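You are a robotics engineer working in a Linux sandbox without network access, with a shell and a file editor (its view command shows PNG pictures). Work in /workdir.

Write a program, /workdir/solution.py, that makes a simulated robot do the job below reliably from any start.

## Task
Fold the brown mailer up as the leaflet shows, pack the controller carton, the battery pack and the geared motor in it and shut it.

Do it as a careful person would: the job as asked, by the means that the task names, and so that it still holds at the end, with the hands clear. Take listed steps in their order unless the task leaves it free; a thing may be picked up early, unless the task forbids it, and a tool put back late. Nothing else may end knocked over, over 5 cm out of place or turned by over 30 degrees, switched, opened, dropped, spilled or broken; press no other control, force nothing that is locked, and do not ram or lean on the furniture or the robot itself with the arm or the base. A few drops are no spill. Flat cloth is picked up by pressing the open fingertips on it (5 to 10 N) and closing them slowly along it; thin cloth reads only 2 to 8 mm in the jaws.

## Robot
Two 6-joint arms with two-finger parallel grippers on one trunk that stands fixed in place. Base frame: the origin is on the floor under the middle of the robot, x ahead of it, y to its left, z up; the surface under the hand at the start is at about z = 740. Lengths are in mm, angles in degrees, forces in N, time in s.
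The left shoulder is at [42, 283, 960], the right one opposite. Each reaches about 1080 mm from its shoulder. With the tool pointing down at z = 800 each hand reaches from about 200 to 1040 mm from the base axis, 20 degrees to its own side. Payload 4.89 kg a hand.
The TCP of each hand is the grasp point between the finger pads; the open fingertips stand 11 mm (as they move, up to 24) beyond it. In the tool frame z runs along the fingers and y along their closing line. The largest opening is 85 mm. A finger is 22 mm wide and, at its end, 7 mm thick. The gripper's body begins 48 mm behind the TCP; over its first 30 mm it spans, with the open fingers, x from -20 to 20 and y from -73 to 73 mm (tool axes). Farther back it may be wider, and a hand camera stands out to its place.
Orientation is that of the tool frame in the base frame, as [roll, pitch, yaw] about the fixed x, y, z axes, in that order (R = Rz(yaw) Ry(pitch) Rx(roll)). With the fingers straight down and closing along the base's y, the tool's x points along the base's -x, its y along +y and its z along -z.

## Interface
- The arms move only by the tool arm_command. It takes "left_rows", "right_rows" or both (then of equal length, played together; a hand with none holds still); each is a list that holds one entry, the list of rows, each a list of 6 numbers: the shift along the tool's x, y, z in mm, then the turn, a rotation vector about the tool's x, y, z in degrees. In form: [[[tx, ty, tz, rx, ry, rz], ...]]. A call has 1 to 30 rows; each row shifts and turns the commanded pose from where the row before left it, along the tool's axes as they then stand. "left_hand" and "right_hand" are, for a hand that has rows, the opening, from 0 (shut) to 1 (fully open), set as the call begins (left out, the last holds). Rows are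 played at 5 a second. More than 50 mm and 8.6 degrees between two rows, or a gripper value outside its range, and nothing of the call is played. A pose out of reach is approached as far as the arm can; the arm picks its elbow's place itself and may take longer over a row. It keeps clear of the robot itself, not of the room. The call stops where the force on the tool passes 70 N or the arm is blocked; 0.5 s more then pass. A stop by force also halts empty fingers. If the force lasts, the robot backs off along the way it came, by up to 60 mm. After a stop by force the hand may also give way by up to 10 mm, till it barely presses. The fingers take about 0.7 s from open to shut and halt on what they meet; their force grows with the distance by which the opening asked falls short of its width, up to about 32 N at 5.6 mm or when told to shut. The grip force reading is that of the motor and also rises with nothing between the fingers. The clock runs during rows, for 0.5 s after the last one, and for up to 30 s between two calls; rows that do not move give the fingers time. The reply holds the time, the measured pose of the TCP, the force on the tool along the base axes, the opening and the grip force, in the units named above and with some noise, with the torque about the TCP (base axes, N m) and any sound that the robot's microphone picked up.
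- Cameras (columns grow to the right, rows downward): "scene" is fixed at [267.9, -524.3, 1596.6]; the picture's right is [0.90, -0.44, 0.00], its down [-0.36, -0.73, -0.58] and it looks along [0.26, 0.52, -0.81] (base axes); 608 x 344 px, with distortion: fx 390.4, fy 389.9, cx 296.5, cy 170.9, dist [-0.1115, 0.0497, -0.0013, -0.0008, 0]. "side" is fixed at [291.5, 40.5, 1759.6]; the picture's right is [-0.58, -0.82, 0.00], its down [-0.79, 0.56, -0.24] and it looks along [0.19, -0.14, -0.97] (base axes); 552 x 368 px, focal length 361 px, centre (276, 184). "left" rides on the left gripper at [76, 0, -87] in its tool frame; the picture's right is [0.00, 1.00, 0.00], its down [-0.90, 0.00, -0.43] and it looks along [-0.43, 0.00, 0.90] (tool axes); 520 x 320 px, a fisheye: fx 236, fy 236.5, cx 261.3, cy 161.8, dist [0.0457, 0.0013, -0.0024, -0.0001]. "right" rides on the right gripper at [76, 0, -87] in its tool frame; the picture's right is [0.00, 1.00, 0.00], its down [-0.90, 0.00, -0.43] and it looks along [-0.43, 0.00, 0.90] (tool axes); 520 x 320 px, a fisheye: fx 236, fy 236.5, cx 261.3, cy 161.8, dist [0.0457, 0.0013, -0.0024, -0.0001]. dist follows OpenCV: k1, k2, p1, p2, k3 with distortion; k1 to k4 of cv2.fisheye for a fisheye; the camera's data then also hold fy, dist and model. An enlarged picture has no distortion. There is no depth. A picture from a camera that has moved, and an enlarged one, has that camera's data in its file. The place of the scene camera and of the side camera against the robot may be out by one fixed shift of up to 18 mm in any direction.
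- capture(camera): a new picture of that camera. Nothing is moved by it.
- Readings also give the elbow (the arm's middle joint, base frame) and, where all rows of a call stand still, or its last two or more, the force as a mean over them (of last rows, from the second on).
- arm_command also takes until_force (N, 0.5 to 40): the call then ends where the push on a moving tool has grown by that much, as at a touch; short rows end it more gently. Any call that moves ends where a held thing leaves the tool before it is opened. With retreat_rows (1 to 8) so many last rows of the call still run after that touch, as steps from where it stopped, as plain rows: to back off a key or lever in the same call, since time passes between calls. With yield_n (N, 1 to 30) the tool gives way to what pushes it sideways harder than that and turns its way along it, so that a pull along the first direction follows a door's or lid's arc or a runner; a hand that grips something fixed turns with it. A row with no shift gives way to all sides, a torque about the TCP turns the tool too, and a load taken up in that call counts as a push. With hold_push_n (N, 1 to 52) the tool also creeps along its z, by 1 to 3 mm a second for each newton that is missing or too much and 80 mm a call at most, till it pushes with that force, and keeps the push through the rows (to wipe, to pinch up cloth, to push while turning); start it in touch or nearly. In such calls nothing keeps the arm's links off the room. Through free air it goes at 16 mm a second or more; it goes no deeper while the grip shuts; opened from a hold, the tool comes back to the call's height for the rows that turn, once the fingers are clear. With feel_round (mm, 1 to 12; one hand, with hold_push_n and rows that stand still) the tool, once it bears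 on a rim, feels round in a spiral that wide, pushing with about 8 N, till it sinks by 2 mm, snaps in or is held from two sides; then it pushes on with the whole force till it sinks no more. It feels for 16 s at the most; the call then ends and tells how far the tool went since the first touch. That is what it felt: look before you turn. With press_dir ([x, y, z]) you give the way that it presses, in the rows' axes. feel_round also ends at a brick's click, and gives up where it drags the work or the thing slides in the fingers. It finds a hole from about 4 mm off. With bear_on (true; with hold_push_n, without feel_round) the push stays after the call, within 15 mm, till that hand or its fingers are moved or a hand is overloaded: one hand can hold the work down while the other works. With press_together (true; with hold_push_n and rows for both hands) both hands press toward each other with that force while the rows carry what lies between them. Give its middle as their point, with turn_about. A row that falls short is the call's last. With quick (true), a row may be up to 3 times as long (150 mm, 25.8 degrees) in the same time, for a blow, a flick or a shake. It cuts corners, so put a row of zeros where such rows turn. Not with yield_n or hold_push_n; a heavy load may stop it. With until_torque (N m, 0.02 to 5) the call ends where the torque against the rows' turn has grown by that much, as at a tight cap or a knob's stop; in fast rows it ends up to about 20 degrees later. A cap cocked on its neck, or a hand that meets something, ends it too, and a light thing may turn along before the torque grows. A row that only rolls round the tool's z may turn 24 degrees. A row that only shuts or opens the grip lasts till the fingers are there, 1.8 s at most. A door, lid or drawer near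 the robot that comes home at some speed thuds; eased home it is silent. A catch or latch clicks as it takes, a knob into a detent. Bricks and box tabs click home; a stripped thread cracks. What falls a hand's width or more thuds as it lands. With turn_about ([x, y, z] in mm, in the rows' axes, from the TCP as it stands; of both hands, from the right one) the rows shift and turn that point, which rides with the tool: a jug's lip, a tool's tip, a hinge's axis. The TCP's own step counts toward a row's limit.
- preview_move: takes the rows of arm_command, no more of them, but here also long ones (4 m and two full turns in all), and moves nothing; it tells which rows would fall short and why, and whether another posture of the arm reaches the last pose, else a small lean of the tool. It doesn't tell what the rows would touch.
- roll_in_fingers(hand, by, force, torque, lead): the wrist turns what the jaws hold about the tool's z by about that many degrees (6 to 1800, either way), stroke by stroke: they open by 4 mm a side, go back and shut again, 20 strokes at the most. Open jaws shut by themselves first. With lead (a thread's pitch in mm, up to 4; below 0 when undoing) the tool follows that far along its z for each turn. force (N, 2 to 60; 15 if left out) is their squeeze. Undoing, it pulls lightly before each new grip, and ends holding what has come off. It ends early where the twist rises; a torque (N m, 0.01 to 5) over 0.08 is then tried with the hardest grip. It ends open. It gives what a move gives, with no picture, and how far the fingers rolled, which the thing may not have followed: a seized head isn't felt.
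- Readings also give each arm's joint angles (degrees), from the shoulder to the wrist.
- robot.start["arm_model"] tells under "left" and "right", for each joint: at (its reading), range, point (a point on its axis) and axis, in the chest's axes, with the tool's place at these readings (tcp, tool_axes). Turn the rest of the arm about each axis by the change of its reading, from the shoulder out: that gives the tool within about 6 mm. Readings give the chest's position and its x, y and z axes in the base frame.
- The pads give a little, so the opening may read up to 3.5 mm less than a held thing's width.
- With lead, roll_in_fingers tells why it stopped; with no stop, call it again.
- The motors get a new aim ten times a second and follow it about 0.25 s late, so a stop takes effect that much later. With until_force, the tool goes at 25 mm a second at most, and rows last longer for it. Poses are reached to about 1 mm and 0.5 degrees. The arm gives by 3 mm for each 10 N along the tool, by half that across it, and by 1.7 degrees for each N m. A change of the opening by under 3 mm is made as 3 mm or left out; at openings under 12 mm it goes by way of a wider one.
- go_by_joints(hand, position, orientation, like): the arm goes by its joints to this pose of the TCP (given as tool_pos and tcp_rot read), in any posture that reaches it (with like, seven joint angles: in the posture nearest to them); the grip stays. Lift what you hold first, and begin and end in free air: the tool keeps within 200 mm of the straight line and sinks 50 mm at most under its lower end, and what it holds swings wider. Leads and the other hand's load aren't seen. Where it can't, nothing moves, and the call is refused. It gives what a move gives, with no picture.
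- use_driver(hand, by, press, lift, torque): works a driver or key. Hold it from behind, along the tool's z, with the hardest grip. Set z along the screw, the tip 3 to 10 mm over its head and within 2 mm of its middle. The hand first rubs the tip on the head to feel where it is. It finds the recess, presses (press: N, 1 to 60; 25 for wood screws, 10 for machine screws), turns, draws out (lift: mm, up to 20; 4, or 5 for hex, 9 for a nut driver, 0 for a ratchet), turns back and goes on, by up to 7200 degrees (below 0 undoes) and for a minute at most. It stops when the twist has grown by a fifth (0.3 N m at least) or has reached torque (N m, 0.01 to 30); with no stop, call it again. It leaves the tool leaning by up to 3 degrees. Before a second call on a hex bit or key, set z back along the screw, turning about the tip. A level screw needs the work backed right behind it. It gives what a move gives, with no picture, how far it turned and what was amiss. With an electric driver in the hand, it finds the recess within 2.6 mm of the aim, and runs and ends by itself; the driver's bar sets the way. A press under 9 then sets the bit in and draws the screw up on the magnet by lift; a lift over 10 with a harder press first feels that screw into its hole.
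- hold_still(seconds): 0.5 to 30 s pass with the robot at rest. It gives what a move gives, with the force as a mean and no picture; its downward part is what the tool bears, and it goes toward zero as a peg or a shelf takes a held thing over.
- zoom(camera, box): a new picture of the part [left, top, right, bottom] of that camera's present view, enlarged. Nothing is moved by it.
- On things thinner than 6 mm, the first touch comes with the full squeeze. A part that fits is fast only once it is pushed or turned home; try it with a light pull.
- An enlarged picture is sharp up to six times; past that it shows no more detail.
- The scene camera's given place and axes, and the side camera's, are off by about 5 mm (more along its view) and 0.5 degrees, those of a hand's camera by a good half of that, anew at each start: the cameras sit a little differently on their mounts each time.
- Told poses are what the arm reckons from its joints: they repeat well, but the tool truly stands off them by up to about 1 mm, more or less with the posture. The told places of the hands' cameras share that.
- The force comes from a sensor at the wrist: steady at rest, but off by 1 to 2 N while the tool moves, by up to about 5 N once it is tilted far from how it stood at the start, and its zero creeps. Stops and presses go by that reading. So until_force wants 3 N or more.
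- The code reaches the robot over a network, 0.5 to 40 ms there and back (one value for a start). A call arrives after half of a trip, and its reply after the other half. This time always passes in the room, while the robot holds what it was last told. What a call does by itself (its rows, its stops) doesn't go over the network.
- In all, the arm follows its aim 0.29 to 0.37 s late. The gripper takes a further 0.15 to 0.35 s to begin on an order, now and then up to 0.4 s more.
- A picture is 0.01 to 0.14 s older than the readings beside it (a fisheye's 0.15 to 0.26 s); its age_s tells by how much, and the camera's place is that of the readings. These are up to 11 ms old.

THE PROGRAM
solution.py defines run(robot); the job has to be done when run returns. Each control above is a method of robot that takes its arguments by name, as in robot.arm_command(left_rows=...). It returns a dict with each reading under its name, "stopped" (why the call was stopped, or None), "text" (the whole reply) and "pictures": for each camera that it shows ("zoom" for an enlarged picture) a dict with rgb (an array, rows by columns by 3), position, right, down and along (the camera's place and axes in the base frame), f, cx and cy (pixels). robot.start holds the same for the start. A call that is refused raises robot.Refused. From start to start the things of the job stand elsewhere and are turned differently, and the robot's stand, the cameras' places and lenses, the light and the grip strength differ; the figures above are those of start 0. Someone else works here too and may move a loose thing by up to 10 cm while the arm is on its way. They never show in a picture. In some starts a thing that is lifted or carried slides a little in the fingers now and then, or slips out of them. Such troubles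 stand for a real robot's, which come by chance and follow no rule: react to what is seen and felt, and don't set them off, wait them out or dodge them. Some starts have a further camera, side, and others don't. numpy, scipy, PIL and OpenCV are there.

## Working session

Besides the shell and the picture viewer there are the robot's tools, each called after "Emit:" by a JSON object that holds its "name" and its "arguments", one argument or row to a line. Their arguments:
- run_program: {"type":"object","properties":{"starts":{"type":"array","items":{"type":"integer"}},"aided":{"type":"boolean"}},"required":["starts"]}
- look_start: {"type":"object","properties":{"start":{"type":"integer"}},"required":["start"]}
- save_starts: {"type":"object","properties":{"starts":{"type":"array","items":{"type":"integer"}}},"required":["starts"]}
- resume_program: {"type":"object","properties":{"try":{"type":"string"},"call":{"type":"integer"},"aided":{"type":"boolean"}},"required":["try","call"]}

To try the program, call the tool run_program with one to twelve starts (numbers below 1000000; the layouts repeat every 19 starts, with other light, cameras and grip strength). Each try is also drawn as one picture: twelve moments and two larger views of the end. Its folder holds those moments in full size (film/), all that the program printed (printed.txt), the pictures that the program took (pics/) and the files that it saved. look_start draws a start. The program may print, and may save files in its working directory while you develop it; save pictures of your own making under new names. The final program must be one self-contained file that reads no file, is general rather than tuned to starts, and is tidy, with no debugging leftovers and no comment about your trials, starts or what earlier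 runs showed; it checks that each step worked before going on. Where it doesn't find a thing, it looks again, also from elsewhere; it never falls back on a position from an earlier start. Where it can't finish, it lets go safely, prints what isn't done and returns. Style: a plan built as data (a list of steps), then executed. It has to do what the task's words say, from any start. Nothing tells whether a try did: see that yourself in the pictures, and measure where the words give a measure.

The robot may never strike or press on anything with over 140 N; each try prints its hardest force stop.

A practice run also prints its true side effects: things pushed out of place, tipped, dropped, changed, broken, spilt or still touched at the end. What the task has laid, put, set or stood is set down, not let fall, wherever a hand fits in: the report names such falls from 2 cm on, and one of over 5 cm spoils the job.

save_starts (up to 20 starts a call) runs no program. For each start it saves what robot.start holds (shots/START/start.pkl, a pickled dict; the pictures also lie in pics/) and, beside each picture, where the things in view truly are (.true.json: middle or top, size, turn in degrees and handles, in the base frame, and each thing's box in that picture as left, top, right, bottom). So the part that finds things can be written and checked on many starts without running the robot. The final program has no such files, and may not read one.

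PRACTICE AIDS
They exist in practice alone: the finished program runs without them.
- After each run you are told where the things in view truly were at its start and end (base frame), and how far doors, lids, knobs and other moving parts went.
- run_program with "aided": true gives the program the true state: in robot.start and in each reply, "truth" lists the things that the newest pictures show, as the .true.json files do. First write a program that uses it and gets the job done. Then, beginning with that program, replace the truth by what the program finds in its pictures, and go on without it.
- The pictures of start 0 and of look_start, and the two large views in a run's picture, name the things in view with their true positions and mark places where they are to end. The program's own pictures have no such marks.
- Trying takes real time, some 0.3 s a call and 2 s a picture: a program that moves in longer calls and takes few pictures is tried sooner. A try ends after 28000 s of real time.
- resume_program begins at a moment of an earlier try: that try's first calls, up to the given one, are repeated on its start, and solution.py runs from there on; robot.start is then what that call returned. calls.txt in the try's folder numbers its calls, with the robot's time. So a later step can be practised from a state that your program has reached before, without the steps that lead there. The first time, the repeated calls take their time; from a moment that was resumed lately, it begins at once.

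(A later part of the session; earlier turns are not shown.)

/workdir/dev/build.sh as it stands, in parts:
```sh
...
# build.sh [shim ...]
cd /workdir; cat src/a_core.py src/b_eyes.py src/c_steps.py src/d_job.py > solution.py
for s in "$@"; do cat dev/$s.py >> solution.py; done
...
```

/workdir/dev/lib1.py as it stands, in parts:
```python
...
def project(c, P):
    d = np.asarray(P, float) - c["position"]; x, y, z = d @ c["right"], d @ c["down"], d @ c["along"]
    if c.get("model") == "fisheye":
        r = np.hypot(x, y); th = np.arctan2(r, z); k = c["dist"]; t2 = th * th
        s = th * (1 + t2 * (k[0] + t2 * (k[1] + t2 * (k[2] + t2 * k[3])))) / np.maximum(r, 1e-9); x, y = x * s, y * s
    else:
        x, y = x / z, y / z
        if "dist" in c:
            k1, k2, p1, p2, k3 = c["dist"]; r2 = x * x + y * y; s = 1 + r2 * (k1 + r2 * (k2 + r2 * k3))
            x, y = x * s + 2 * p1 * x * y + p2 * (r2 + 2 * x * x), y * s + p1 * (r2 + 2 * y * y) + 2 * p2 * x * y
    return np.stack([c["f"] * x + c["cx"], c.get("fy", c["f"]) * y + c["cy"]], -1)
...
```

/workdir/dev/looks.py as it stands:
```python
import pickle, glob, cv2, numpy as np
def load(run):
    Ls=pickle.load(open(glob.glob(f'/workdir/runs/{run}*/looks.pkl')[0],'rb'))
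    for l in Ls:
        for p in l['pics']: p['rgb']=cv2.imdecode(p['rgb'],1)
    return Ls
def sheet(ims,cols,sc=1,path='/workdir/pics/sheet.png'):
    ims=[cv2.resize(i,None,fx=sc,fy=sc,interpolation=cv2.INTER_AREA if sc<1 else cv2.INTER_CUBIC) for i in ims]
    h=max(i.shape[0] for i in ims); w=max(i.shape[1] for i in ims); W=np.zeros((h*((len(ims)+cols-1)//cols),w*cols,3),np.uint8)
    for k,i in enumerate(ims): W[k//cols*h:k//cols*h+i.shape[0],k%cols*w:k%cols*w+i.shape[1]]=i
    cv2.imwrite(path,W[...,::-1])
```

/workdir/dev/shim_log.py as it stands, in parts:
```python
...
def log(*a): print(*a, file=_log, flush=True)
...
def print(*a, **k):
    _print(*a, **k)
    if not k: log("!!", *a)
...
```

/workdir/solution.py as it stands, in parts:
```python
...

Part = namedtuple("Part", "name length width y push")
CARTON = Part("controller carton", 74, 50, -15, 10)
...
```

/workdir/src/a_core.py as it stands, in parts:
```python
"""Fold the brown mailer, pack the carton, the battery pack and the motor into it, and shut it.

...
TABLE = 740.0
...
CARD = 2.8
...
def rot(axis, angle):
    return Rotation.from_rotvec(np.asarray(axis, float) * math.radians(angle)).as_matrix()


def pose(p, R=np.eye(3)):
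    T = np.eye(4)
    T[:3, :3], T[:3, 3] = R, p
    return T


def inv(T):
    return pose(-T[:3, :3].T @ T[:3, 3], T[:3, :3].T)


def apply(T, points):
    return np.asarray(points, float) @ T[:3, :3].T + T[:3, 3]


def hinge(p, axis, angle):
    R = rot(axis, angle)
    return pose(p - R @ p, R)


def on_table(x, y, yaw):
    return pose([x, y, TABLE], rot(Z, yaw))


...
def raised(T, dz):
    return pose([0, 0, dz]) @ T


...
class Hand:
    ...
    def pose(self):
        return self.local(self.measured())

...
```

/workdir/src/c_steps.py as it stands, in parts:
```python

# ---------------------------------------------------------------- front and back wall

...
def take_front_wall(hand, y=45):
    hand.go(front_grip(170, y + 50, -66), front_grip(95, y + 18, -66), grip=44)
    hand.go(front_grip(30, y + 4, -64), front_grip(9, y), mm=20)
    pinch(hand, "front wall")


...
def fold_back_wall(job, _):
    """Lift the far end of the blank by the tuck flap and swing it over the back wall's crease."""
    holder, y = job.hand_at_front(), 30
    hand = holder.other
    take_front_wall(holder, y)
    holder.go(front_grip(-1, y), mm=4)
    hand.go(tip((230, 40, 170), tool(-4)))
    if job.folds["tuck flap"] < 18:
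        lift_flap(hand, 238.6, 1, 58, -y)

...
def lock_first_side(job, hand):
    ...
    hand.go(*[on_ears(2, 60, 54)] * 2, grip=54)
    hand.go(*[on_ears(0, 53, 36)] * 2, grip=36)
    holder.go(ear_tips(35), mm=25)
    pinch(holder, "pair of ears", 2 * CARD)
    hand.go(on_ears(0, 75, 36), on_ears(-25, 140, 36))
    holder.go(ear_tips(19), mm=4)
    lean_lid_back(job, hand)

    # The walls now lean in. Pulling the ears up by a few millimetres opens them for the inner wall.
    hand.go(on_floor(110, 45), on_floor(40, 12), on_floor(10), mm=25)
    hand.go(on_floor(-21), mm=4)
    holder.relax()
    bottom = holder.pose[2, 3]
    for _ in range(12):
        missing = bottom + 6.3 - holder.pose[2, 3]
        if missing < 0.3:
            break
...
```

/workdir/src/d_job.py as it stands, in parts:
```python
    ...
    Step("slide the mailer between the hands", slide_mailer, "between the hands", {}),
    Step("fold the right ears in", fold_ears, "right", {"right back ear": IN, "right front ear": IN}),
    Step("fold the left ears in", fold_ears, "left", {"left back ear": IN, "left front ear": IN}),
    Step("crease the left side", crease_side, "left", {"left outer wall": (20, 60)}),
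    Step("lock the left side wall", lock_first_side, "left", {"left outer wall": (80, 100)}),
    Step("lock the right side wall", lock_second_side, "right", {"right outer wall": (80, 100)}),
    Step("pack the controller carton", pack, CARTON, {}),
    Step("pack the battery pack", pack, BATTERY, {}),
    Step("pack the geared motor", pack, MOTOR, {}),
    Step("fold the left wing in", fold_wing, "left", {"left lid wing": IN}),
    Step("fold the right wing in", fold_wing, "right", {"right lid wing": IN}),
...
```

View /workdir/pics/sheet.png

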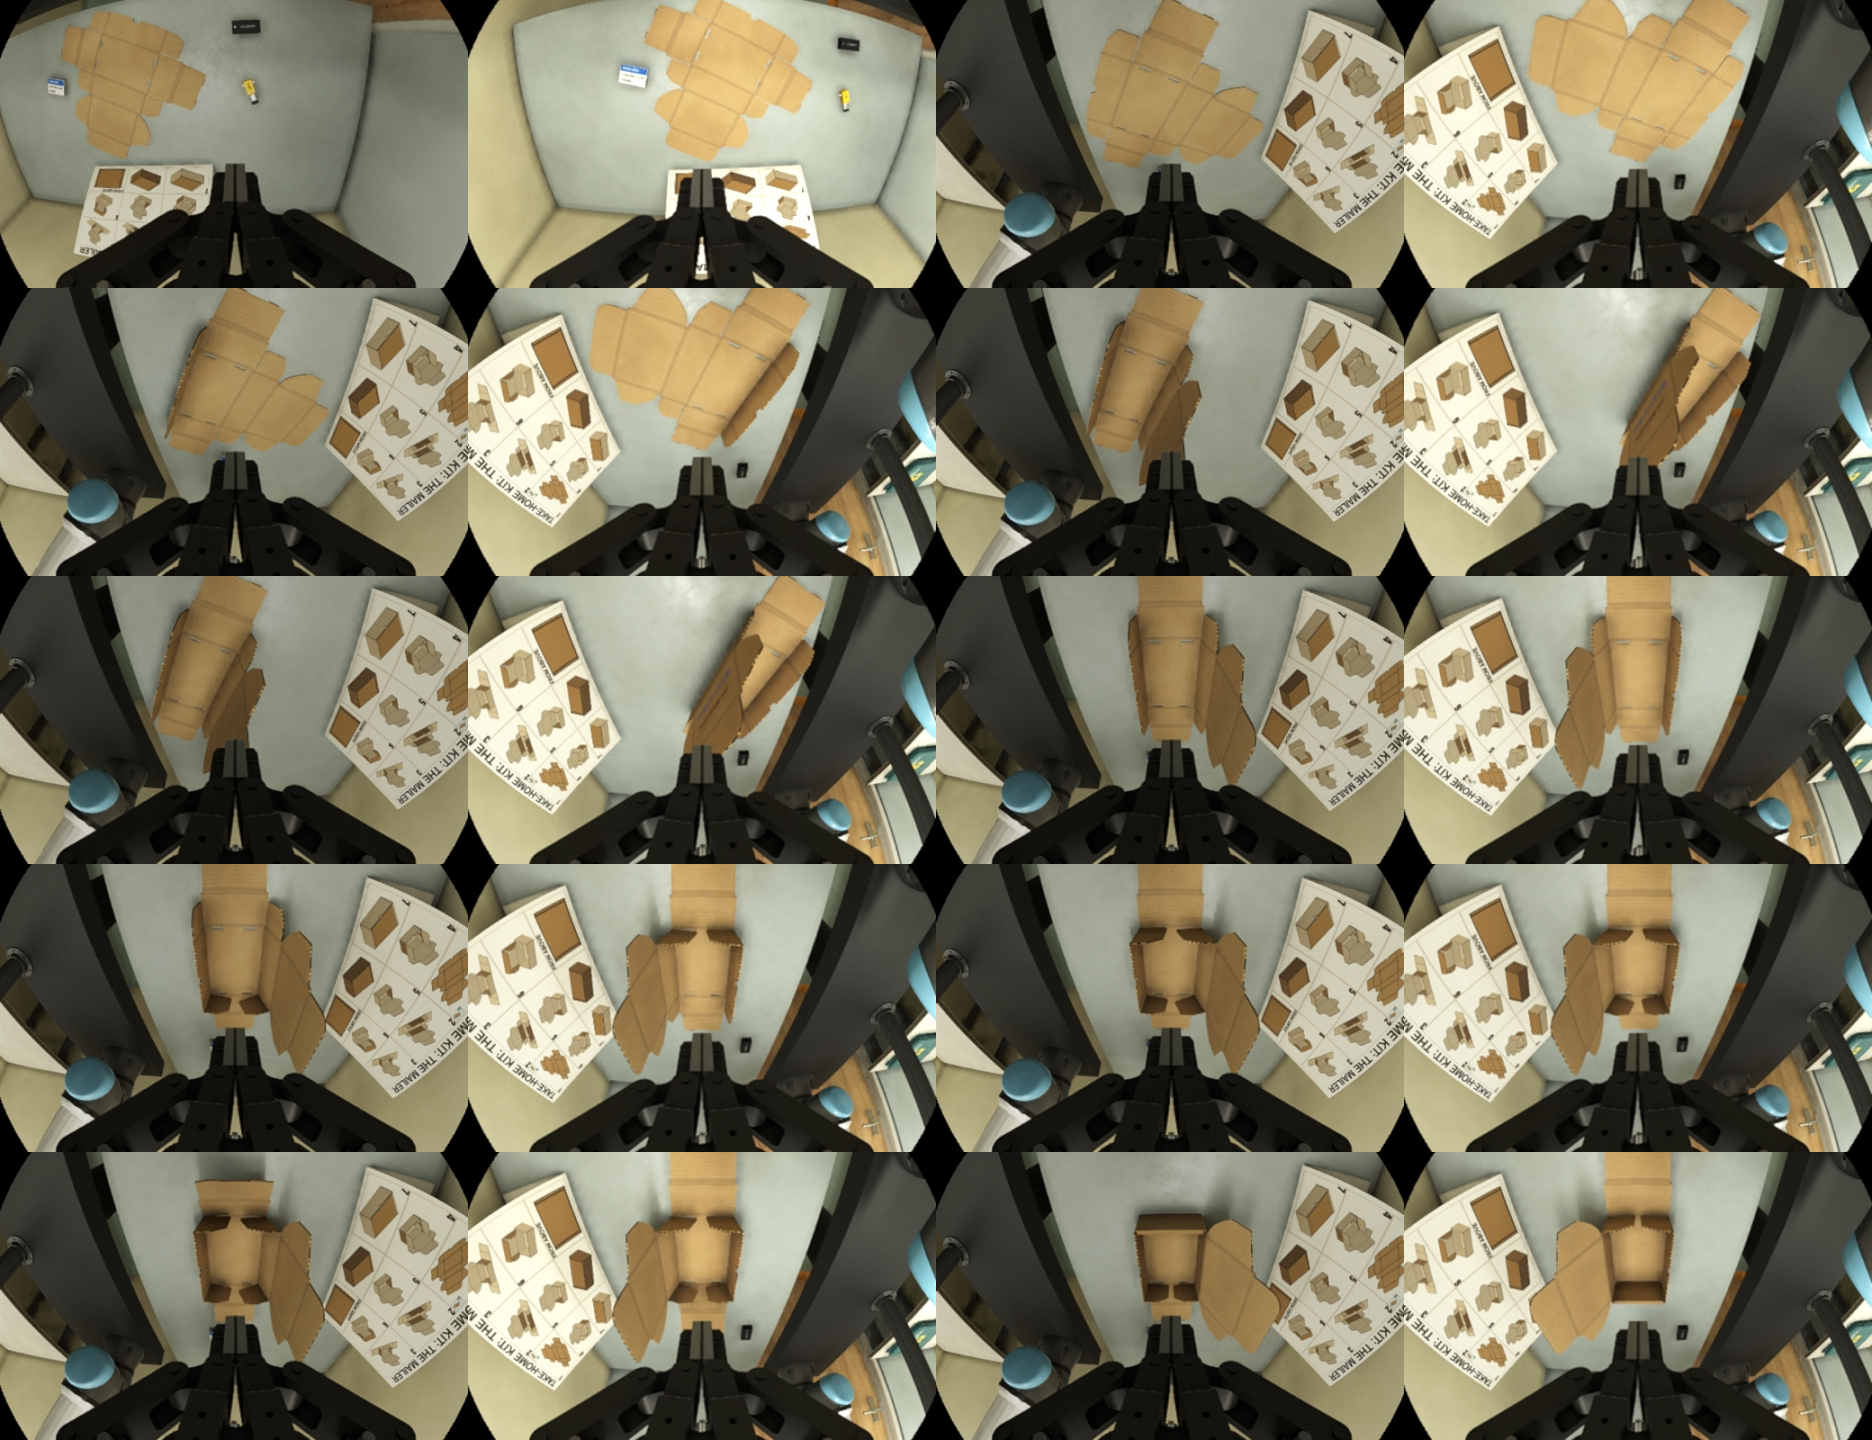

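```bash
cd /workdir && python - <<'E'
import re
s=open('src/a_core.py').read()
s=s.replace('''    return Rotation.from_rotvec(np.asarray(axis, float) * math.radians(angle)).as_matrix()
''','''    return cv2.Rodrigues(np.asarray(axis, float) * math.radians(angle))[0]
''')
open('src/a_core.py','w').write(s)
E
cat > src/b_eyes.py <<'E'


# ---------------------------------------------------------------- pictures

TABLE_TOP = np.mgrid[260:680:20, -460:461:20, TABLE:TABLE + 1].reshape(3, -1).T
SHUT_FINGERS = np.array([(244, 174), (278, 174), (305, 236), (470, 300), (470, 320), (50, 320), (50, 300), (217, 236)])


def sample(image, pixels):
    pixels = np.asarray(pixels, np.float32)
    return cv2.remap(image, pixels[..., 0], pixels[..., 1], cv2.INTER_LINEAR)


class View:
    """A picture of a hand's camera. Its colours are judged against the colour of the table."""

    def __init__(self, name, picture):
        self.name, self.lens = name, picture
        self.told = pose(picture["position"], np.column_stack([picture[key] for key in ("right", "down", "along")]))
        self.rgb = cv2.GaussianBlur(picture["rgb"].astype(np.float32), (0, 0), 0.6)
        self.usable = np.float32(cv2.GaussianBlur(self.rgb, (0, 0), 1).max(axis=2) > 36)
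        self.usable[:2] = self.usable[-2:] = 0
        cv2.fillPoly(self.usable, [SHUT_FINGERS], 0)
        spots = self.project(TABLE_TOP, np.zeros(6))[None]
        table = np.median(sample(self.rgb, spots)[sample(self.usable, spots) > 0.9], axis=0)
        self.tint = np.log((self.rgb + 3) / (table + 3))
        red, green, blue = cv2.split(self.tint)
        self.card = np.clip(np.minimum((red - green) / 0.2, (red - blue) / 0.5), 0, 1)
        self.evidence = cv2.resize((2 * self.card - 1) * self.usable, None, fx=0.5, fy=0.5, interpolation=cv2.INTER_AREA)

    def project(self, points, mount):
        """The pixels of these points, for a camera that sits on its mount with this shift and turn."""
        x, y, z = apply(inv(self.told @ pose(mount[:3], rot(mount[3:], 1))), points).T
        radius = np.hypot(x, y) + 1e-9
        angle = np.arctan2(radius, z)
        scale = angle * np.polyval([*self.lens["dist"][::-1], 1], angle ** 2) / radius
        return np.column_stack([self.lens["f"] * x * scale + self.lens["cx"], self.lens["fy"] * y * scale + self.lens["cy"]])


# ---------------------------------------------------------------- finding the mailer

def both_halves(half):
    return half + [(x, -y) for x, y in half[::-1]]


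def blank():
    """The panels of the flat mailer: name -> the panel it hangs on, the crease's offset, the outline."""
    panels = {
        "floor": (None, None, both_halves([(-59, 93.2), (59, 93.2)])),
        "front wall": ("floor", -59 * X, both_halves([(-59, 90), (-123.5, 90), (-123.5, 11), (-118, 9), (-113, 3)])),
        "back wall": ("floor", 59 * X, both_halves([(59, 90), (124, 90)])),
        "lid": ("back wall", 124 * X, both_halves([(124, 82), (238.6, 82)])),
        "tuck flap": ("lid", 238.6 * X, both_halves([(238.6, 77), (275, 77), (286, 74), (294, 66), (296.6, 55)]))}
    ear = [(62, 90), (121, 90), (121, 112), (118, 127), (107, 145), (62, 145)]
    wing = [(127, 82), (132, 101), (143, 118), (158, 131), (175, 137), (217, 137), (233, 90), (233, 82)]
    for side, sign in (("left", 1), ("right", -1)):
        for name, parent, outline in (
                ("front ear", "front wall", [(-x, y) for x, y in ear]), ("back ear", "back wall", ear), ("lid wing", "lid", wing),
                ("outer wall", "floor", [(-59, 93.2), (59, 93.2), (59, 158.3), (-59, 158.3)]),
                ("wall top", f"{side} outer wall", [(-59, 158.3), (59, 158.3), (59, 165), (-59, 165)]),
                ("inner wall", f"{side} wall top", [(-56, 165), (56, 165), (54, 227.5), (-54, 227.5)])):
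            panels[f"{side} {name}"] = parent, sign * outline[0][1] * Y, [(x, sign * y) for x, y in outline]
    return panels


def ring(outline):
    corners = np.array([(x, y, 0.0) for x, y in outline])
    return np.concatenate([np.linspace(a, b, 1 + int(np.linalg.norm(b - a) / 7), endpoint=False)
                           for a, b in zip(corners, np.roll(corners, -1, axis=0))])


PANELS = blank()
FOLDS = list(PANELS)[1:]
RINGS = [ring(outline) for _, _, outline in PANELS.values()]
STARTS = np.cumsum([len(points) for points in RINGS])[:-1]
NEXT = np.concatenate([np.roll(indices, -1) for indices in np.split(np.arange(sum(map(len, RINGS))), STARTS)])
CREASES = [(parent, crease, np.cross(crease, Z) / np.linalg.norm(crease)) for parent, crease, _ in list(PANELS.values())[1:]]

# A state is one vector: the mailer's x, y and yaw, the angles of its folds, and the errors of the cameras' mounts.
PLACE, ANGLES, MOUNT = slice(0, 3), slice(3, 19), {"left": slice(19, 25), "right": slice(25, 31)}
MOUNT_SPREAD = [3, 3, 4, 0.35, 0.35, 0.35] * 2


def outlines(state, face=0):
    """Points round every panel, on its middle plane or on one of its two faces."""
    frames = {"floor": raised(on_table(*state[PLACE]), CARD / 2)}
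    for name, (parent, crease, axis), angle in zip(FOLDS, CREASES, state[ANGLES]):
        frames[name] = frames[parent] @ hinge(crease, axis, angle)
    points = np.concatenate([apply(T, points) for T, points in zip(frames.values(), RINGS)])
    normals = np.repeat([T[:3, 2] for T in frames.values()], list(map(len, RINGS)), axis=0)
    return points, normals * CARD / 2


def silhouette(pixels, shape):
    mask = np.zeros(shape, np.uint8)
    for polygon in np.split(np.int32(pixels * 16), STARTS):
        cv2.fillPoly(mask, [polygon], 1, shift=4)
    return mask


def overlap(views, state):
    """Card less other things within the mailer's silhouette."""
    points, _ = outlines(state)
    return sum(view.evidence[silhouette(view.project(points, state[MOUNT[view.name]]) / 2 - 0.25, view.evidence.shape) > 0].sum()
               for view in views)


def climb(views, guess, spread, strides):
    """Change one number of the state at a time while that covers more card. Returns the score and the state."""
    def score(state):
        return overlap(views, state) - 8 * np.log1p(((state - guess)[ANGLES] / spread) ** 2).sum()

    state, best = guess, score(guess)
    for stride, count in strides:
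        for _ in range(6):
            before = best
            for change in np.diag([1, 1, 0.4] + [1.5] * 28)[:count] * stride:
                for trial in (state + change, state - change):
                    if (value := score(trial)) > best:
                        state, best = trial, value
                        break
            if best < before + 3:
                break
    return best, state


def find_edges(view, state, reach):
    """Where the card really ends, across the silhouette that the state predicts."""
    points, faces = outlines(state)
    mount = state[MOUNT[view.name]]
    pixels = view.project(points, mount)
    mask = silhouette(pixels, view.card.shape).astype(np.float32)
    across = (pixels[NEXT] - pixels)[:, ::-1] * (1, -1)
    across /= np.linalg.norm(across, axis=1, keepdims=True) + 1e-9
    pixels = (pixels + pixels[NEXT]) / 2
    inside, outside = sample(mask, pixels[:, None] + across[:, None] * np.array([[-2.5], [2.0]])).T
    inside_, outside_ = sample(mask, pixels[:, None] - across[:, None] * np.array([[-2.5], [2.0]])).T
    out = np.where((inside > 0.9) & (outside < 0.1), 1, np.where((inside_ > 0.9) & (outside_ < 0.1), -1, 0))
    across *= out[:, None]
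    face = np.sign(((view.project(points + faces, mount) - view.project(points, mount)) * across).sum(axis=1))
    offsets = np.arange(-reach - 2.5, reach + 2.6, 0.5)
    line = pixels[:, None] + across[:, None] * offsets[:, None]
    chosen = np.flatnonzero((out != 0) & (sample(view.usable, line).min(axis=1) > 0.5))
    if not len(chosen):
        return chosen, face[chosen], across[chosen], pixels[chosen], chosen > 0
    rgb, card = sample(view.rgb, line[chosen]), sample(view.card, line[chosen])
    contrast = np.linalg.norm(rgb[:, 6:-4] - rgb[:, 4:-6], axis=2)
    drop = card[:, :-10] - card[:, 10:]
    peak = np.argmax(contrast * np.clip(drop, 0, 0.7) / (1 + (offsets[5:-5] / reach) ** 2), axis=1)
    weight = contrast ** 3 * (abs(np.arange(contrast.shape[1]) - peak[:, None]) <= 2) + 1e-9
    found = pixels[chosen] + across[chosen] * (weight @ offsets[5:-5] / weight.sum(axis=1))[:, None]
    return chosen, face[chosen], across[chosen], found, drop[np.arange(len(peak)), peak] > 0.35


def fit_edges(views, state, guess, spread):
    """Lay the silhouette on the card's edges. Returns the state and the share of the edge that agrees with it."""
    count = len(spread)

    def misses(free):
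        trial = np.r_[free, state[count:]]
        points, faces = outlines(trial)
        for view, (chosen, face, across, found, _) in zip(views, edges):
            middles = (points[chosen] + points[NEXT[chosen]]) / 2 + faces[chosen] * face[:, None]
            yield ((view.project(middles, trial[MOUNT[view.name]]) - found) * across).sum(axis=1)

    def residuals(free):
        return np.r_[np.concatenate(list(misses(free)))[clear] / 0.7, (free - guess[:count]) / spread]

    for reach in (7, 4, 2.5):
        edges = [find_edges(view, state, reach) for view in views]
        clear = np.concatenate([edge[-1] for edge in edges])
        fit = least_squares(residuals, state[:count], loss="soft_l1" if reach > 5 else "cauchy", x_scale=np.minimum(spread, 3), max_nfev=12)
        state = np.r_[fit.x, state[count:]]
    agree = clear & (abs(np.concatenate(list(misses(fit.x)))) < 1.2)
    return state, agree.sum() / max(len(agree), 60)


Part = namedtuple("Part", "name length width y push")
CARTON = Part("controller carton", 74, 50, -15, 10)
BATTERY = Part("battery pack", 68, 33, 25, 25)
MOTOR = Part("geared motor", 66, 22.5, 7.5, None)
PARTS = CARTON, BATTERY, MOTOR
E
cat > dev/p1.py <<'E'
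import sys,time; sys.path.insert(0,'/workdir/dev')
from looks import *
exec(open('/workdir/src/a_core.py').read()+open('/workdir/src/b_eyes.py').read())
np.set_printoptions(precision=2,suppress=True,linewidth=200)
def tstate(T):
    m=T['brown mailer']; s=np.zeros(31); s[:3]=[*m['centre'][:2],(m['yaw']+180)%180-90]
    for i,n in enumerate(FOLDS): s[3+i]=T.get(n,{}).get('now',0)
    return s
def draw(v,s,sc=2):
    im=cv2.resize(v.lens['rgb'],None,fx=sc,fy=sc,interpolation=cv2.INTER_CUBIC)
    px=v.project(outlines(s)[0],s[MOUNT[v.name]])
    for p in np.split(np.int32(((px+.5)*sc-.5)*16),STARTS): cv2.polylines(im,[p],True,(255,0,0),1,cv2.LINE_AA,4)
    c,f,a,found,ok=find_edges(v,s,2.5)
    for p,k in zip(found,ok): cv2.circle(im,tuple(np.int32(((p+.5)*sc-.5)*16).tolist()),24,(0,255,0) if k else (0,0,255),-1,cv2.LINE_AA,4)
    return im
if __name__=='__main__':
  ims=[]
  for run in ('057_start0','059_start23','059_start27','059_start31','059_start35'):
    Ls=load(run); V=[View(p['name'],p) for l in Ls[1:3] for p in l['pics']]
    t=tstate(Ls[2]['truth']); g=t.copy(); g[:3]+=[30,-20,10]; g[ANGLES]=0
    t0=time.time(); sc,s=climb(V,g,5,((32,3),(12,3),(4,3))); t1=time.time()
    g[:3]=s[:3]
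    s2,q=fit_edges(V,s,g,np.r_[50,50,20,[.5]*16,MOUNT_SPREAD])
    print(run,t[:3],s[:3]-t[:3],s2[:3]-t[:3],round(q,2),round(t1-t0,1),round(time.time()-t1,1)); print('  ',s2[19:],s2[ANGLES].round(1))
    if run in('059_start27',): ims+=[draw(v,s2) for v in V]
  sheet(ims,2,.9)
E
python dev/p1.py
```

```text
057_start0 [381. -74.   0.] [ 2.  -4.   0.4] [0.8  1.66 0.46] 0.53 0.0 0.5
   [-0.64 -0.11 -0.5  -0.18  0.5  -0.01  3.84  0.67  0.89 -0.29  0.02 -0.05] [-0.1 -0.6 -0.3  7.7 -0.1 -0.1 -0.   0.3  0.1  0.1 -0.   0.   0.   1.3  0.1  0.1]
059_start23 [ 507. -258.   43.] [  6.  -12.    0.4] [ 0.47 -1.87 -0.26] 0.66 0.0 0.5
   [-1.81  1.12 -0.54  0.14 -0.03  0.1   0.97  0.11 -4.22 -0.28  0.1   0.15] [-0.2 -0.2 -1.   5.9 -0.2 -0.1  0.   0.1  0.   0.  -0.3 -0.3  0.   0.7  0.2  0.2]
059_start27 [682.  34.  16.] [318. 268.  26.] [318. 268.  26.] 0.0 0.1 0.1
   [0. 0. 0. 0. 0. 0. 0. 0. 0. 0. 0. 0.] [0. 0. 0. 0. 0. 0. 0. 0. 0. 0. 0. 0. 0. 0. 0. 0.]
059_start31 [ 373. -113.  -24.] [-2.  -4.  -1.2] [ 0.75 -1.2  -0.25] 0.57 0.0 0.4
   [-1.11  2.85 -1.9  -0.03  0.31 -0.1   0.31  2.01 -4.07 -0.01  0.11 -0.19] [-0.2 -0.8 -0.2  6.8 -0.1 -0.2 -0.1  0.1  0.1  0.1 -0.2 -0.1  0.   0.4  0.2  0.2]
059_start35 [326.   4.  11.] [-2.   0.   0.4] [-1.5  -0.03 -0.55] 0.82 0.0 0.6
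   [-2.3   1.38  1.39  0.13 -0.27  0.63  4.75 -3.2  -4.82 -0.21 -0.35  0.38] [ 0.1 -1.6 -0.   8.7 -0.3 -1.1 -0.1  0.1  0.1  0.1 -2.6 -1.1  0.1 -0.1 -0.   0. ]
```

View /workdir/pics/sheet.png

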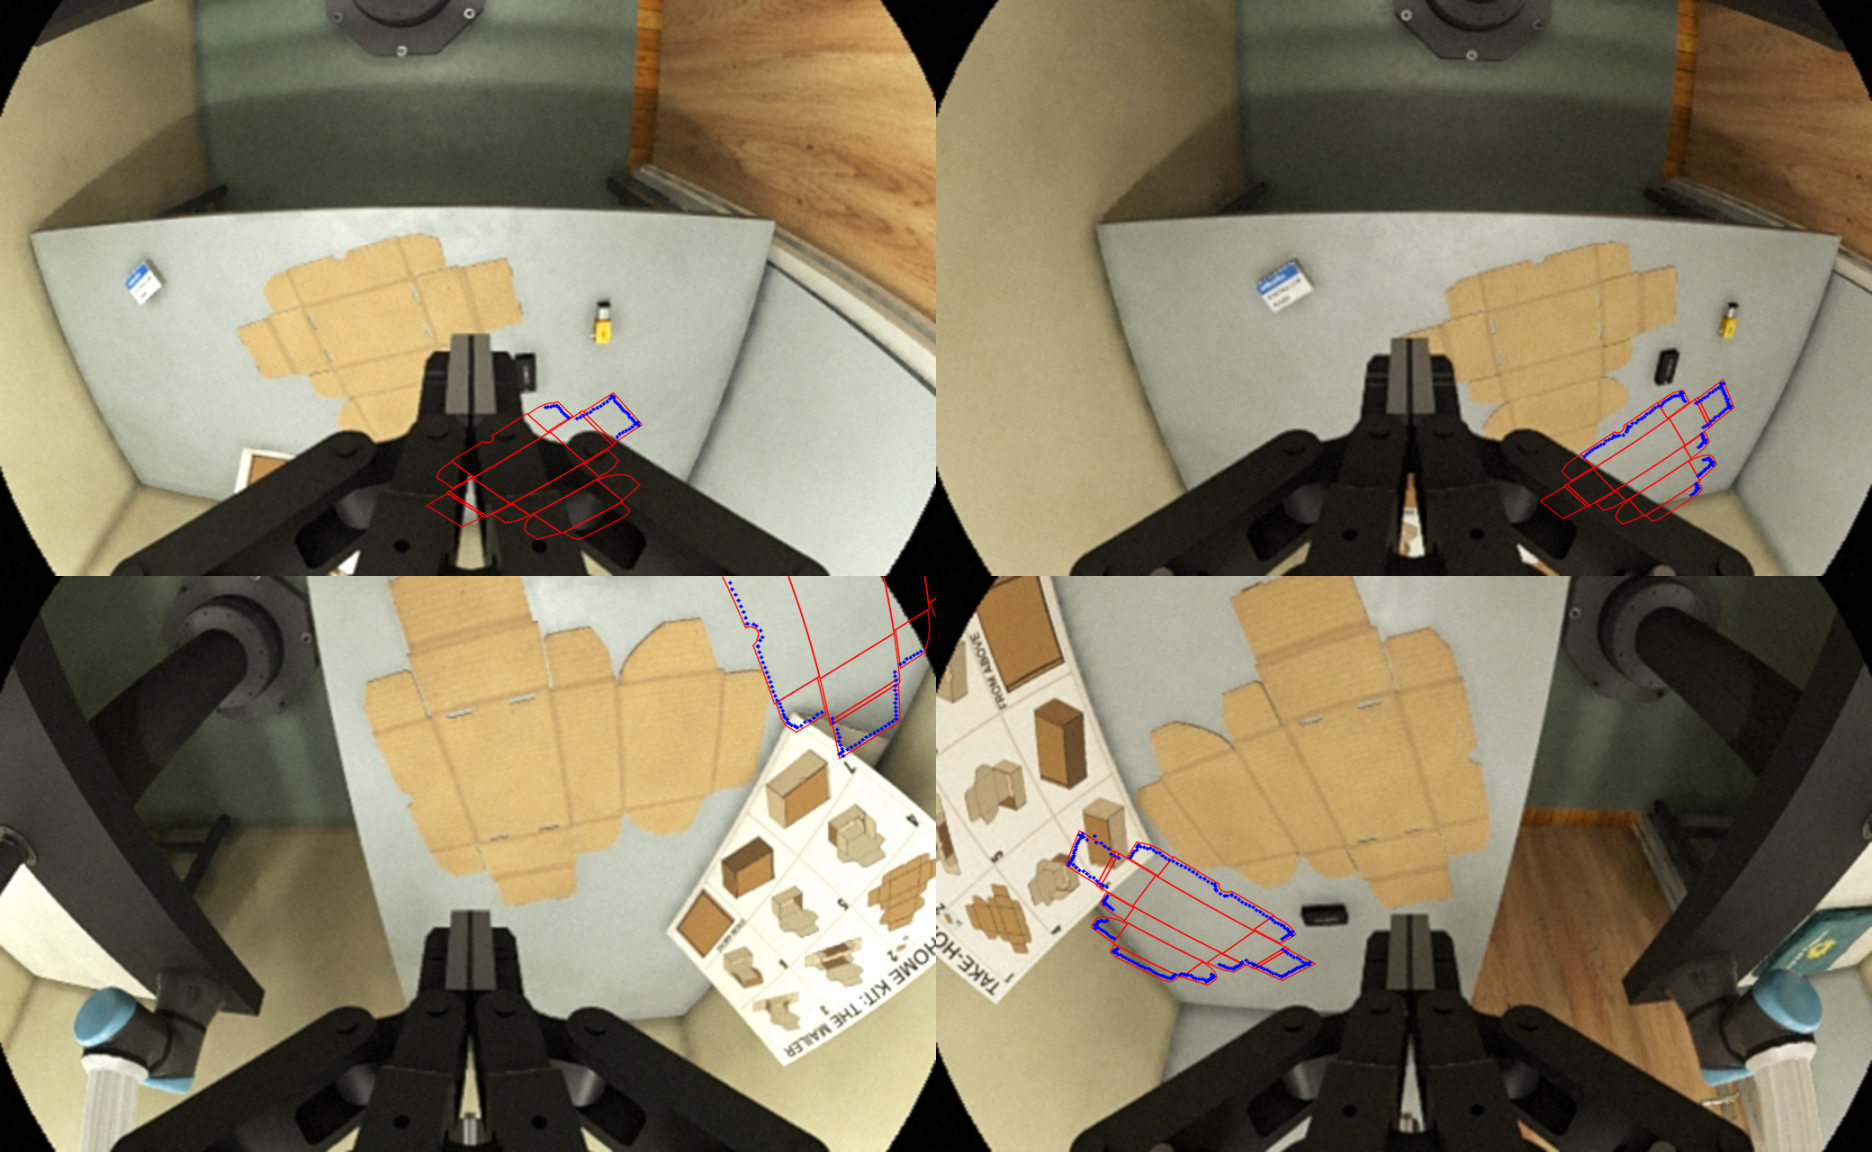

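```bash
cd /workdir && python - <<'E'
s=open('src/b_eyes.py').read()
s=s.replace('np.mgrid[260:680:20, -460:461:20','np.mgrid[250:900:15, -460:461:15')
s=s.replace('''        table = np.median(sample(self.rgb, spots)[sample(self.usable, spots) > 0.9], axis=0)
        self.tint = np.log((self.rgb + 3) / (table + 3))
''','''        colours = sample(cv2.blur(self.rgb, (5, 5)), spots)[sample(self.usable, spots) > 0.9] + 3
        bright = colours[colours[:, 1] > 0.7 * np.percentile(colours[:, 1], 70)]
        coolest = np.argsort(bright[:, 0] / bright[:, 2])[:len(bright) * 2 // 5]
        self.tint = np.log((self.rgb + 3) / np.median(bright[coolest], axis=0))
''')
open('src/b_eyes.py','w').write(s)
E
sed -i "s/if run in('059_start27',): ims+=\[draw(v,s2) for v in V\]/if run in('057_start0',): ims+=[draw(v,s2,4)[:760,450:1550] for v in V[2:]]+[np.uint8(cv2.resize(v.card*v.usable*200+(1-v.usable)*60,None,fx=2,fy=2))[...,None].repeat(3,2) for v in V[2:]]/; s/sheet(ims,2,.9)/sheet(ims,2,.85)/" dev/p1.py; python dev/p1.py
```

```text
057_start0 [381. -74.   0.] [ 2.  -4.   0.4] [1.65 0.77 0.83] 0.94 0.0 0.6
   [-2.25 -0.42  0.33 -0.09  0.67 -0.34 -0.58  2.8   3.54 -0.14  0.52 -0.27] [ 0.  -0.2 -1.1  7.5 -0.2 -0.   0.1  0.5  0.2  0.2 -0.2  0.1 -0.   0.7  0.2  0.2]
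059_start23 [ 507. -258.   43.] [ 2.  -4.   0.4] [-1.33 -0.78 -0.61] 0.94 0.0 0.6
   [ 2.72  2.03  2.55  0.23 -0.39  0.38  1.38  1.44 -1.82  0.02  0.06  0.46] [-0.2 -0.9 -0.1  3.4 -2.7 -2.1 -0.2 -0.6 -0.1 -0.  -1.2 -0.7 -0.1  0.   0.1  0.1]
059_start27 [682.  34.  16.] [-2.   4.  -1.2] [-1.27  0.37 -0.34] 0.96 0.0 0.6
   [ 0.82 -0.55  1.67 -0.51 -0.01 -0.38  1.75  3.62 -3.47  0.21  0.15 -0.2 ] [ 0.3 -0.3 -1.5  6.5 -1.4 -1.5 -0.1 -0.1 -0.  -0.  -0.1 -1.   0.1  0.4  0.2  0.2]
059_start31 [ 373. -113.  -24.] [-2.   0.   0.4] [ 0.13 -0.32 -0.06] 0.95 0.0 0.7
   [ 0.01  2.16  0.89  0.15  0.33 -0.23  0.39  1.63 -1.11  0.12  0.24 -0.32] [-2.  -1.7 -0.2  7.4 -3.1 -3.6 -1.4 -1.   0.   0.1 -1.6 -2.7  0.1 -0.3 -0.   0. ]
059_start35 [326.   4.  11.] [2.  0.  0.4] [-1.   -0.43 -0.29] 0.93 0.0 0.6
   [-1.74  2.05  2.99  0.3  -0.24  0.37  2.94 -0.83 -1.65 -0.01 -0.08  0.21] [ 0.3 -2.  -0.1  8.7 -0.6 -0.5  0.   0.   0.1  0.1 -3.6 -2.4 -0.  -0.3 -0.  -0. ]
```

View /workdir/pics/sheet.png

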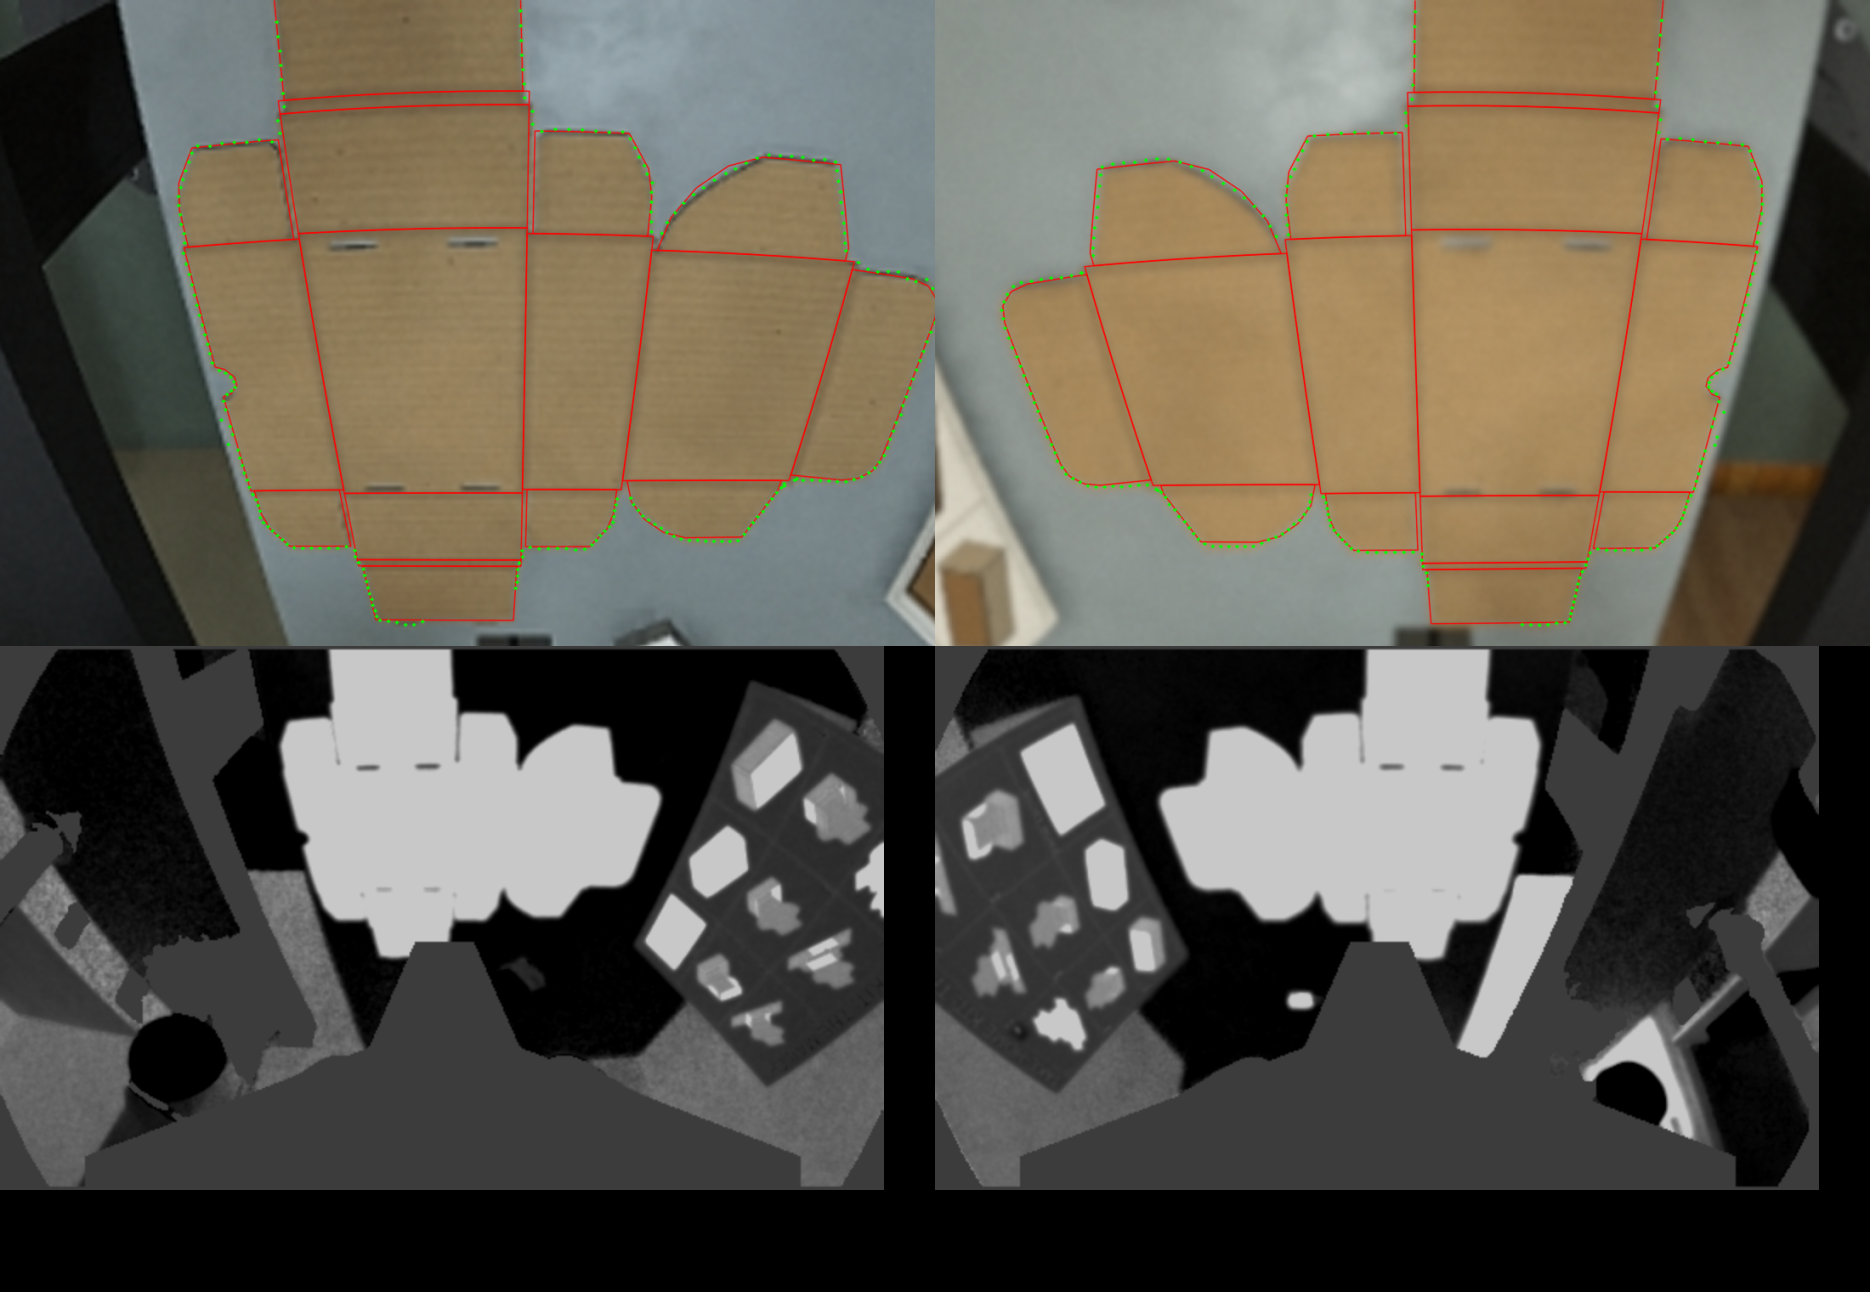

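```bash
cd /workdir && python - <<'E'
s=open('src/b_eyes.py').read()
a=s.index('def fit_edges'); b=s.index('Part = namedtuple')
s=s[:a]+'''def fit_edges(views, guess, spread):
    """Lay the silhouette on the card's edges. Returns the state and the share of the edge that agrees with it."""
    free = np.diag(spread)[spread > 0]

    def misses(change):
        state = guess + change @ free
        points, faces = outlines(state)
        middles = (points + points[NEXT]) / 2
        return np.concatenate([
            ((view.project(middles[chosen] + faces[chosen] * face[:, None], state[MOUNT[view.name]]) - found) * across).sum(axis=1)
            for view, (chosen, face, across, found, _) in zip(views, edges)])

    change = np.zeros(len(free))
    for reach in (7, 4, 2.5):
        edges = [find_edges(view, guess + change @ free, reach) for view in views]
        clear = np.concatenate([edge[-1] for edge in edges])
        change = least_squares(lambda change: np.r_[misses(change)[clear] / 1.0, change], change, x_scale="jac",
                               loss="soft_l1" if reach > 5 else "cauchy", max_nfev=12).x
    agree = clear & (abs(misses(change)) < 1.2)
    return guess + change @ free, agree.sum() / max(len(agree), 60)


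'''+s[b:]
open('src/b_eyes.py','w').write(s)
E
cat > dev/p2.py <<'E'
from p1 import *
N=len(NEXT); acc=[[] for _ in range(N)]; flatpts=np.concatenate(RINGS); own=np.repeat(list(PANELS),list(map(len,RINGS)))
for run in ('057_start0','059_start23','059_start27','059_start31','059_start35'):
    Ls=load(run); V=[View(p['name'],p) for l in Ls[1:3] for p in l['pics']]
    t=tstate(Ls[2]['truth']); t[ANGLES]=0
    s,q=fit_edges(V,t,np.r_[50,50,20,[0]*16,MOUNT_SPREAD]); print(run,s[:3]-t[:3],round(q,2),s[19:])
    for v in V:
        c,f,a,found,ok=find_edges(v,s,4); P,F=outlines(s); m=s[MOUNT[v.name]]
        mid=(P+P[NEXT])/2; tg=P[NEXT]-P; nrm=np.cross(tg,Z); nrm/=np.linalg.norm(nrm,axis=1,keepdims=True)
        p0=v.project(mid[c]+F[c]*f[:,None],m); g=((v.project(mid[c]+F[c]*f[:,None]+nrm[c],m)-p0)*a).sum(1)
        d=((found-p0)*a).sum(1)/abs(g)
        for i,x,k,gg in zip(c,d,ok,g):
            if k and abs(gg)>.35: acc[i].append(x)
for n in PANELS:
    if n.startswith('right'): continue
    idx=np.flatnonzero(own==n); o=''
    for j,i in enumerate(idx):
        vals=acc[i]+(acc[np.flatnonzero(own==n.replace('left','right'))[j]] if n.startswith('left') else [])
        m=(flatpts[i]+flatpts[NEXT[i]])/2
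        if len(vals)>3 and m[1]>=0: o+=' (%.0f,%.0f)%+.1f'%(m[0],m[1],np.median(vals))
    print(n,o)
E
cd dev && python p2.py
```

```text
057_start0 [1.69 0.76 0.75] 0.92 [-1.74 -1.16  1.33 -0.16  0.57 -0.29 -0.53  2.77  4.19 -0.11  0.5  -0.19]
059_start23 [-0.3  -0.14 -0.3 ] 0.94 [ 1.78  4.65  0.84  0.46 -0.18  0.19  0.2   4.08 -1.82  0.17  0.28  0.22]
059_start27 [-1.13  0.5  -0.28] 0.95 [ 0.55  0.04  1.6  -0.47  0.03 -0.33  1.93  2.05 -3.59 -0.01  0.15 -0.33]
059_start31 [ 0.39 -0.64 -0.18] 0.94 [ 1.06  4.99 -0.    0.24  0.17 -0.1  -0.54  2.77 -3.26  0.07  0.28 -0.25]
059_start35 [-1.17 -0.29 -0.25] 0.91 [-1.43  3.3   1.92  0.31 -0.27  0.42  3.18  1.25 -1.7   0.09 -0.03  0.04]
floor 
front wall  (-124,87)+0.3 (-124,80)+0.3 (-124,74)+0.9 (-124,67)+0.7 (-124,60)+0.6 (-124,54)+0.8 (-124,47)+0.5 (-124,41)+0.5 (-124,34)+0.6 (-124,27)+0.6 (-124,21)+0.6 (-124,14)+0.5 (-121,10)+0.1 (-117,8)+0.6 (-114,4)+0.3 (-113,0)+0.6
back wall 
lid  (235,82)+0.6 (239,79)+0.9
tuck flap  (242,77)+0.9 (248,77)+0.4 (254,77)+0.7 (260,77)+0.7 (266,77)+0.4 (272,77)+0.5 (278,76)+0.4 (283,75)+0.6 (288,72)+0.1 (292,68)+0.4 (295,63)+0.8 (296,58)+1.2 (297,52)+1.1 (297,45)+0.8 (297,38)+0.7 (297,31)+0.7 (297,24)+0.7 (297,17)+0.8 (297,10)+0.5 (297,3)+0.7
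left front ear  (-121,93)+1.1 (-121,98)+0.1 (-121,104)-0.2 (-121,109)-0.4 (-120,114)-0.4 (-120,120)-0.2 (-118,124)-0.9 (-117,129)-1.7 (-114,134)-1.6 (-111,138)-1.3 (-108,143)-1.1 (-104,145)+0.1 (-97,145)+0.2 (-91,145)+0.2 (-84,145)-0.1 (-78,145)+0.1 (-72,145)+0.2 (-65,145)-0.5
left back ear  (121,93)+0.6 (121,98)+0.4 (121,104)-0.1 (121,109)-0.2 (120,114)-0.1 (120,120)+0.3 (118,124)-0.8 (117,129)-1.5 (114,134)-1.2 (111,138)-1.3 (108,143)-1.0 (104,145)-0.3 (97,145)+0.1 (91,145)-0.1 (84,145)+0.0 (78,145)+0.1 (72,145)-0.1 (65,145)-0.9
left lid wing  (130,92)-0.1 (131,98)-0.2 (134,104)-0.4 (138,110)-0.9 (141,115)-1.9 (146,120)-2.4 (150,124)-2.6 (156,129)-2.9 (161,132)-2.4 (166,134)-1.2 (172,136)-0.0 (178,137)+1.1 (184,137)+1.1 (190,137)+1.1 (196,137)+0.8 (202,137)+1.1 (208,137)+1.2 (214,137)-0.3 (218,134)-3.6 (220,128)-3.5 (222,122)-3.5 (224,116)-3.6 (226,111)-3.5 (228,105)-3.4 (230,99)-3.3 (232,93)-3.0 (233,88)-2.4 (233,84)-0.8
left outer wall  (59,149)+1.6 (59,155)+1.5 (-59,155)+1.0 (-59,149)+1.0
left wall top  (59,162)-1.7 (-59,162)-2.3
left inner wall  (56,168)+0.6 (56,175)+0.4 (55,182)+0.1 (55,189)+0.1 (55,196)-0.0 (55,203)-0.3 (55,210)-0.1 (54,217)-0.4 (54,224)-0.3 (51,228)-0.0 (44,228)+1.5 (37,228)+4.3 (30,228)+4.0 (24,228)+3.7 (17,228)+0.7 (10,228)+0.6 (3,228)+0.3 (-3,228)+0.7 (-10,228)+0.3 (-17,228)+1.1 (-24,228)+4.0 (-30,228)+4.5 (-37,228)+4.2 (-44,228)+0.9 (-51,228)+0.7 (-54,224)-0.6 (-54,217)-0.6 (-55,210)-0.3 (-55,203)-0.4 (-55,196)-0.2 (-55,189)-0.2 (-55,182)-0.2 (-56,175)+0.1 (-56,168)+0.1
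```

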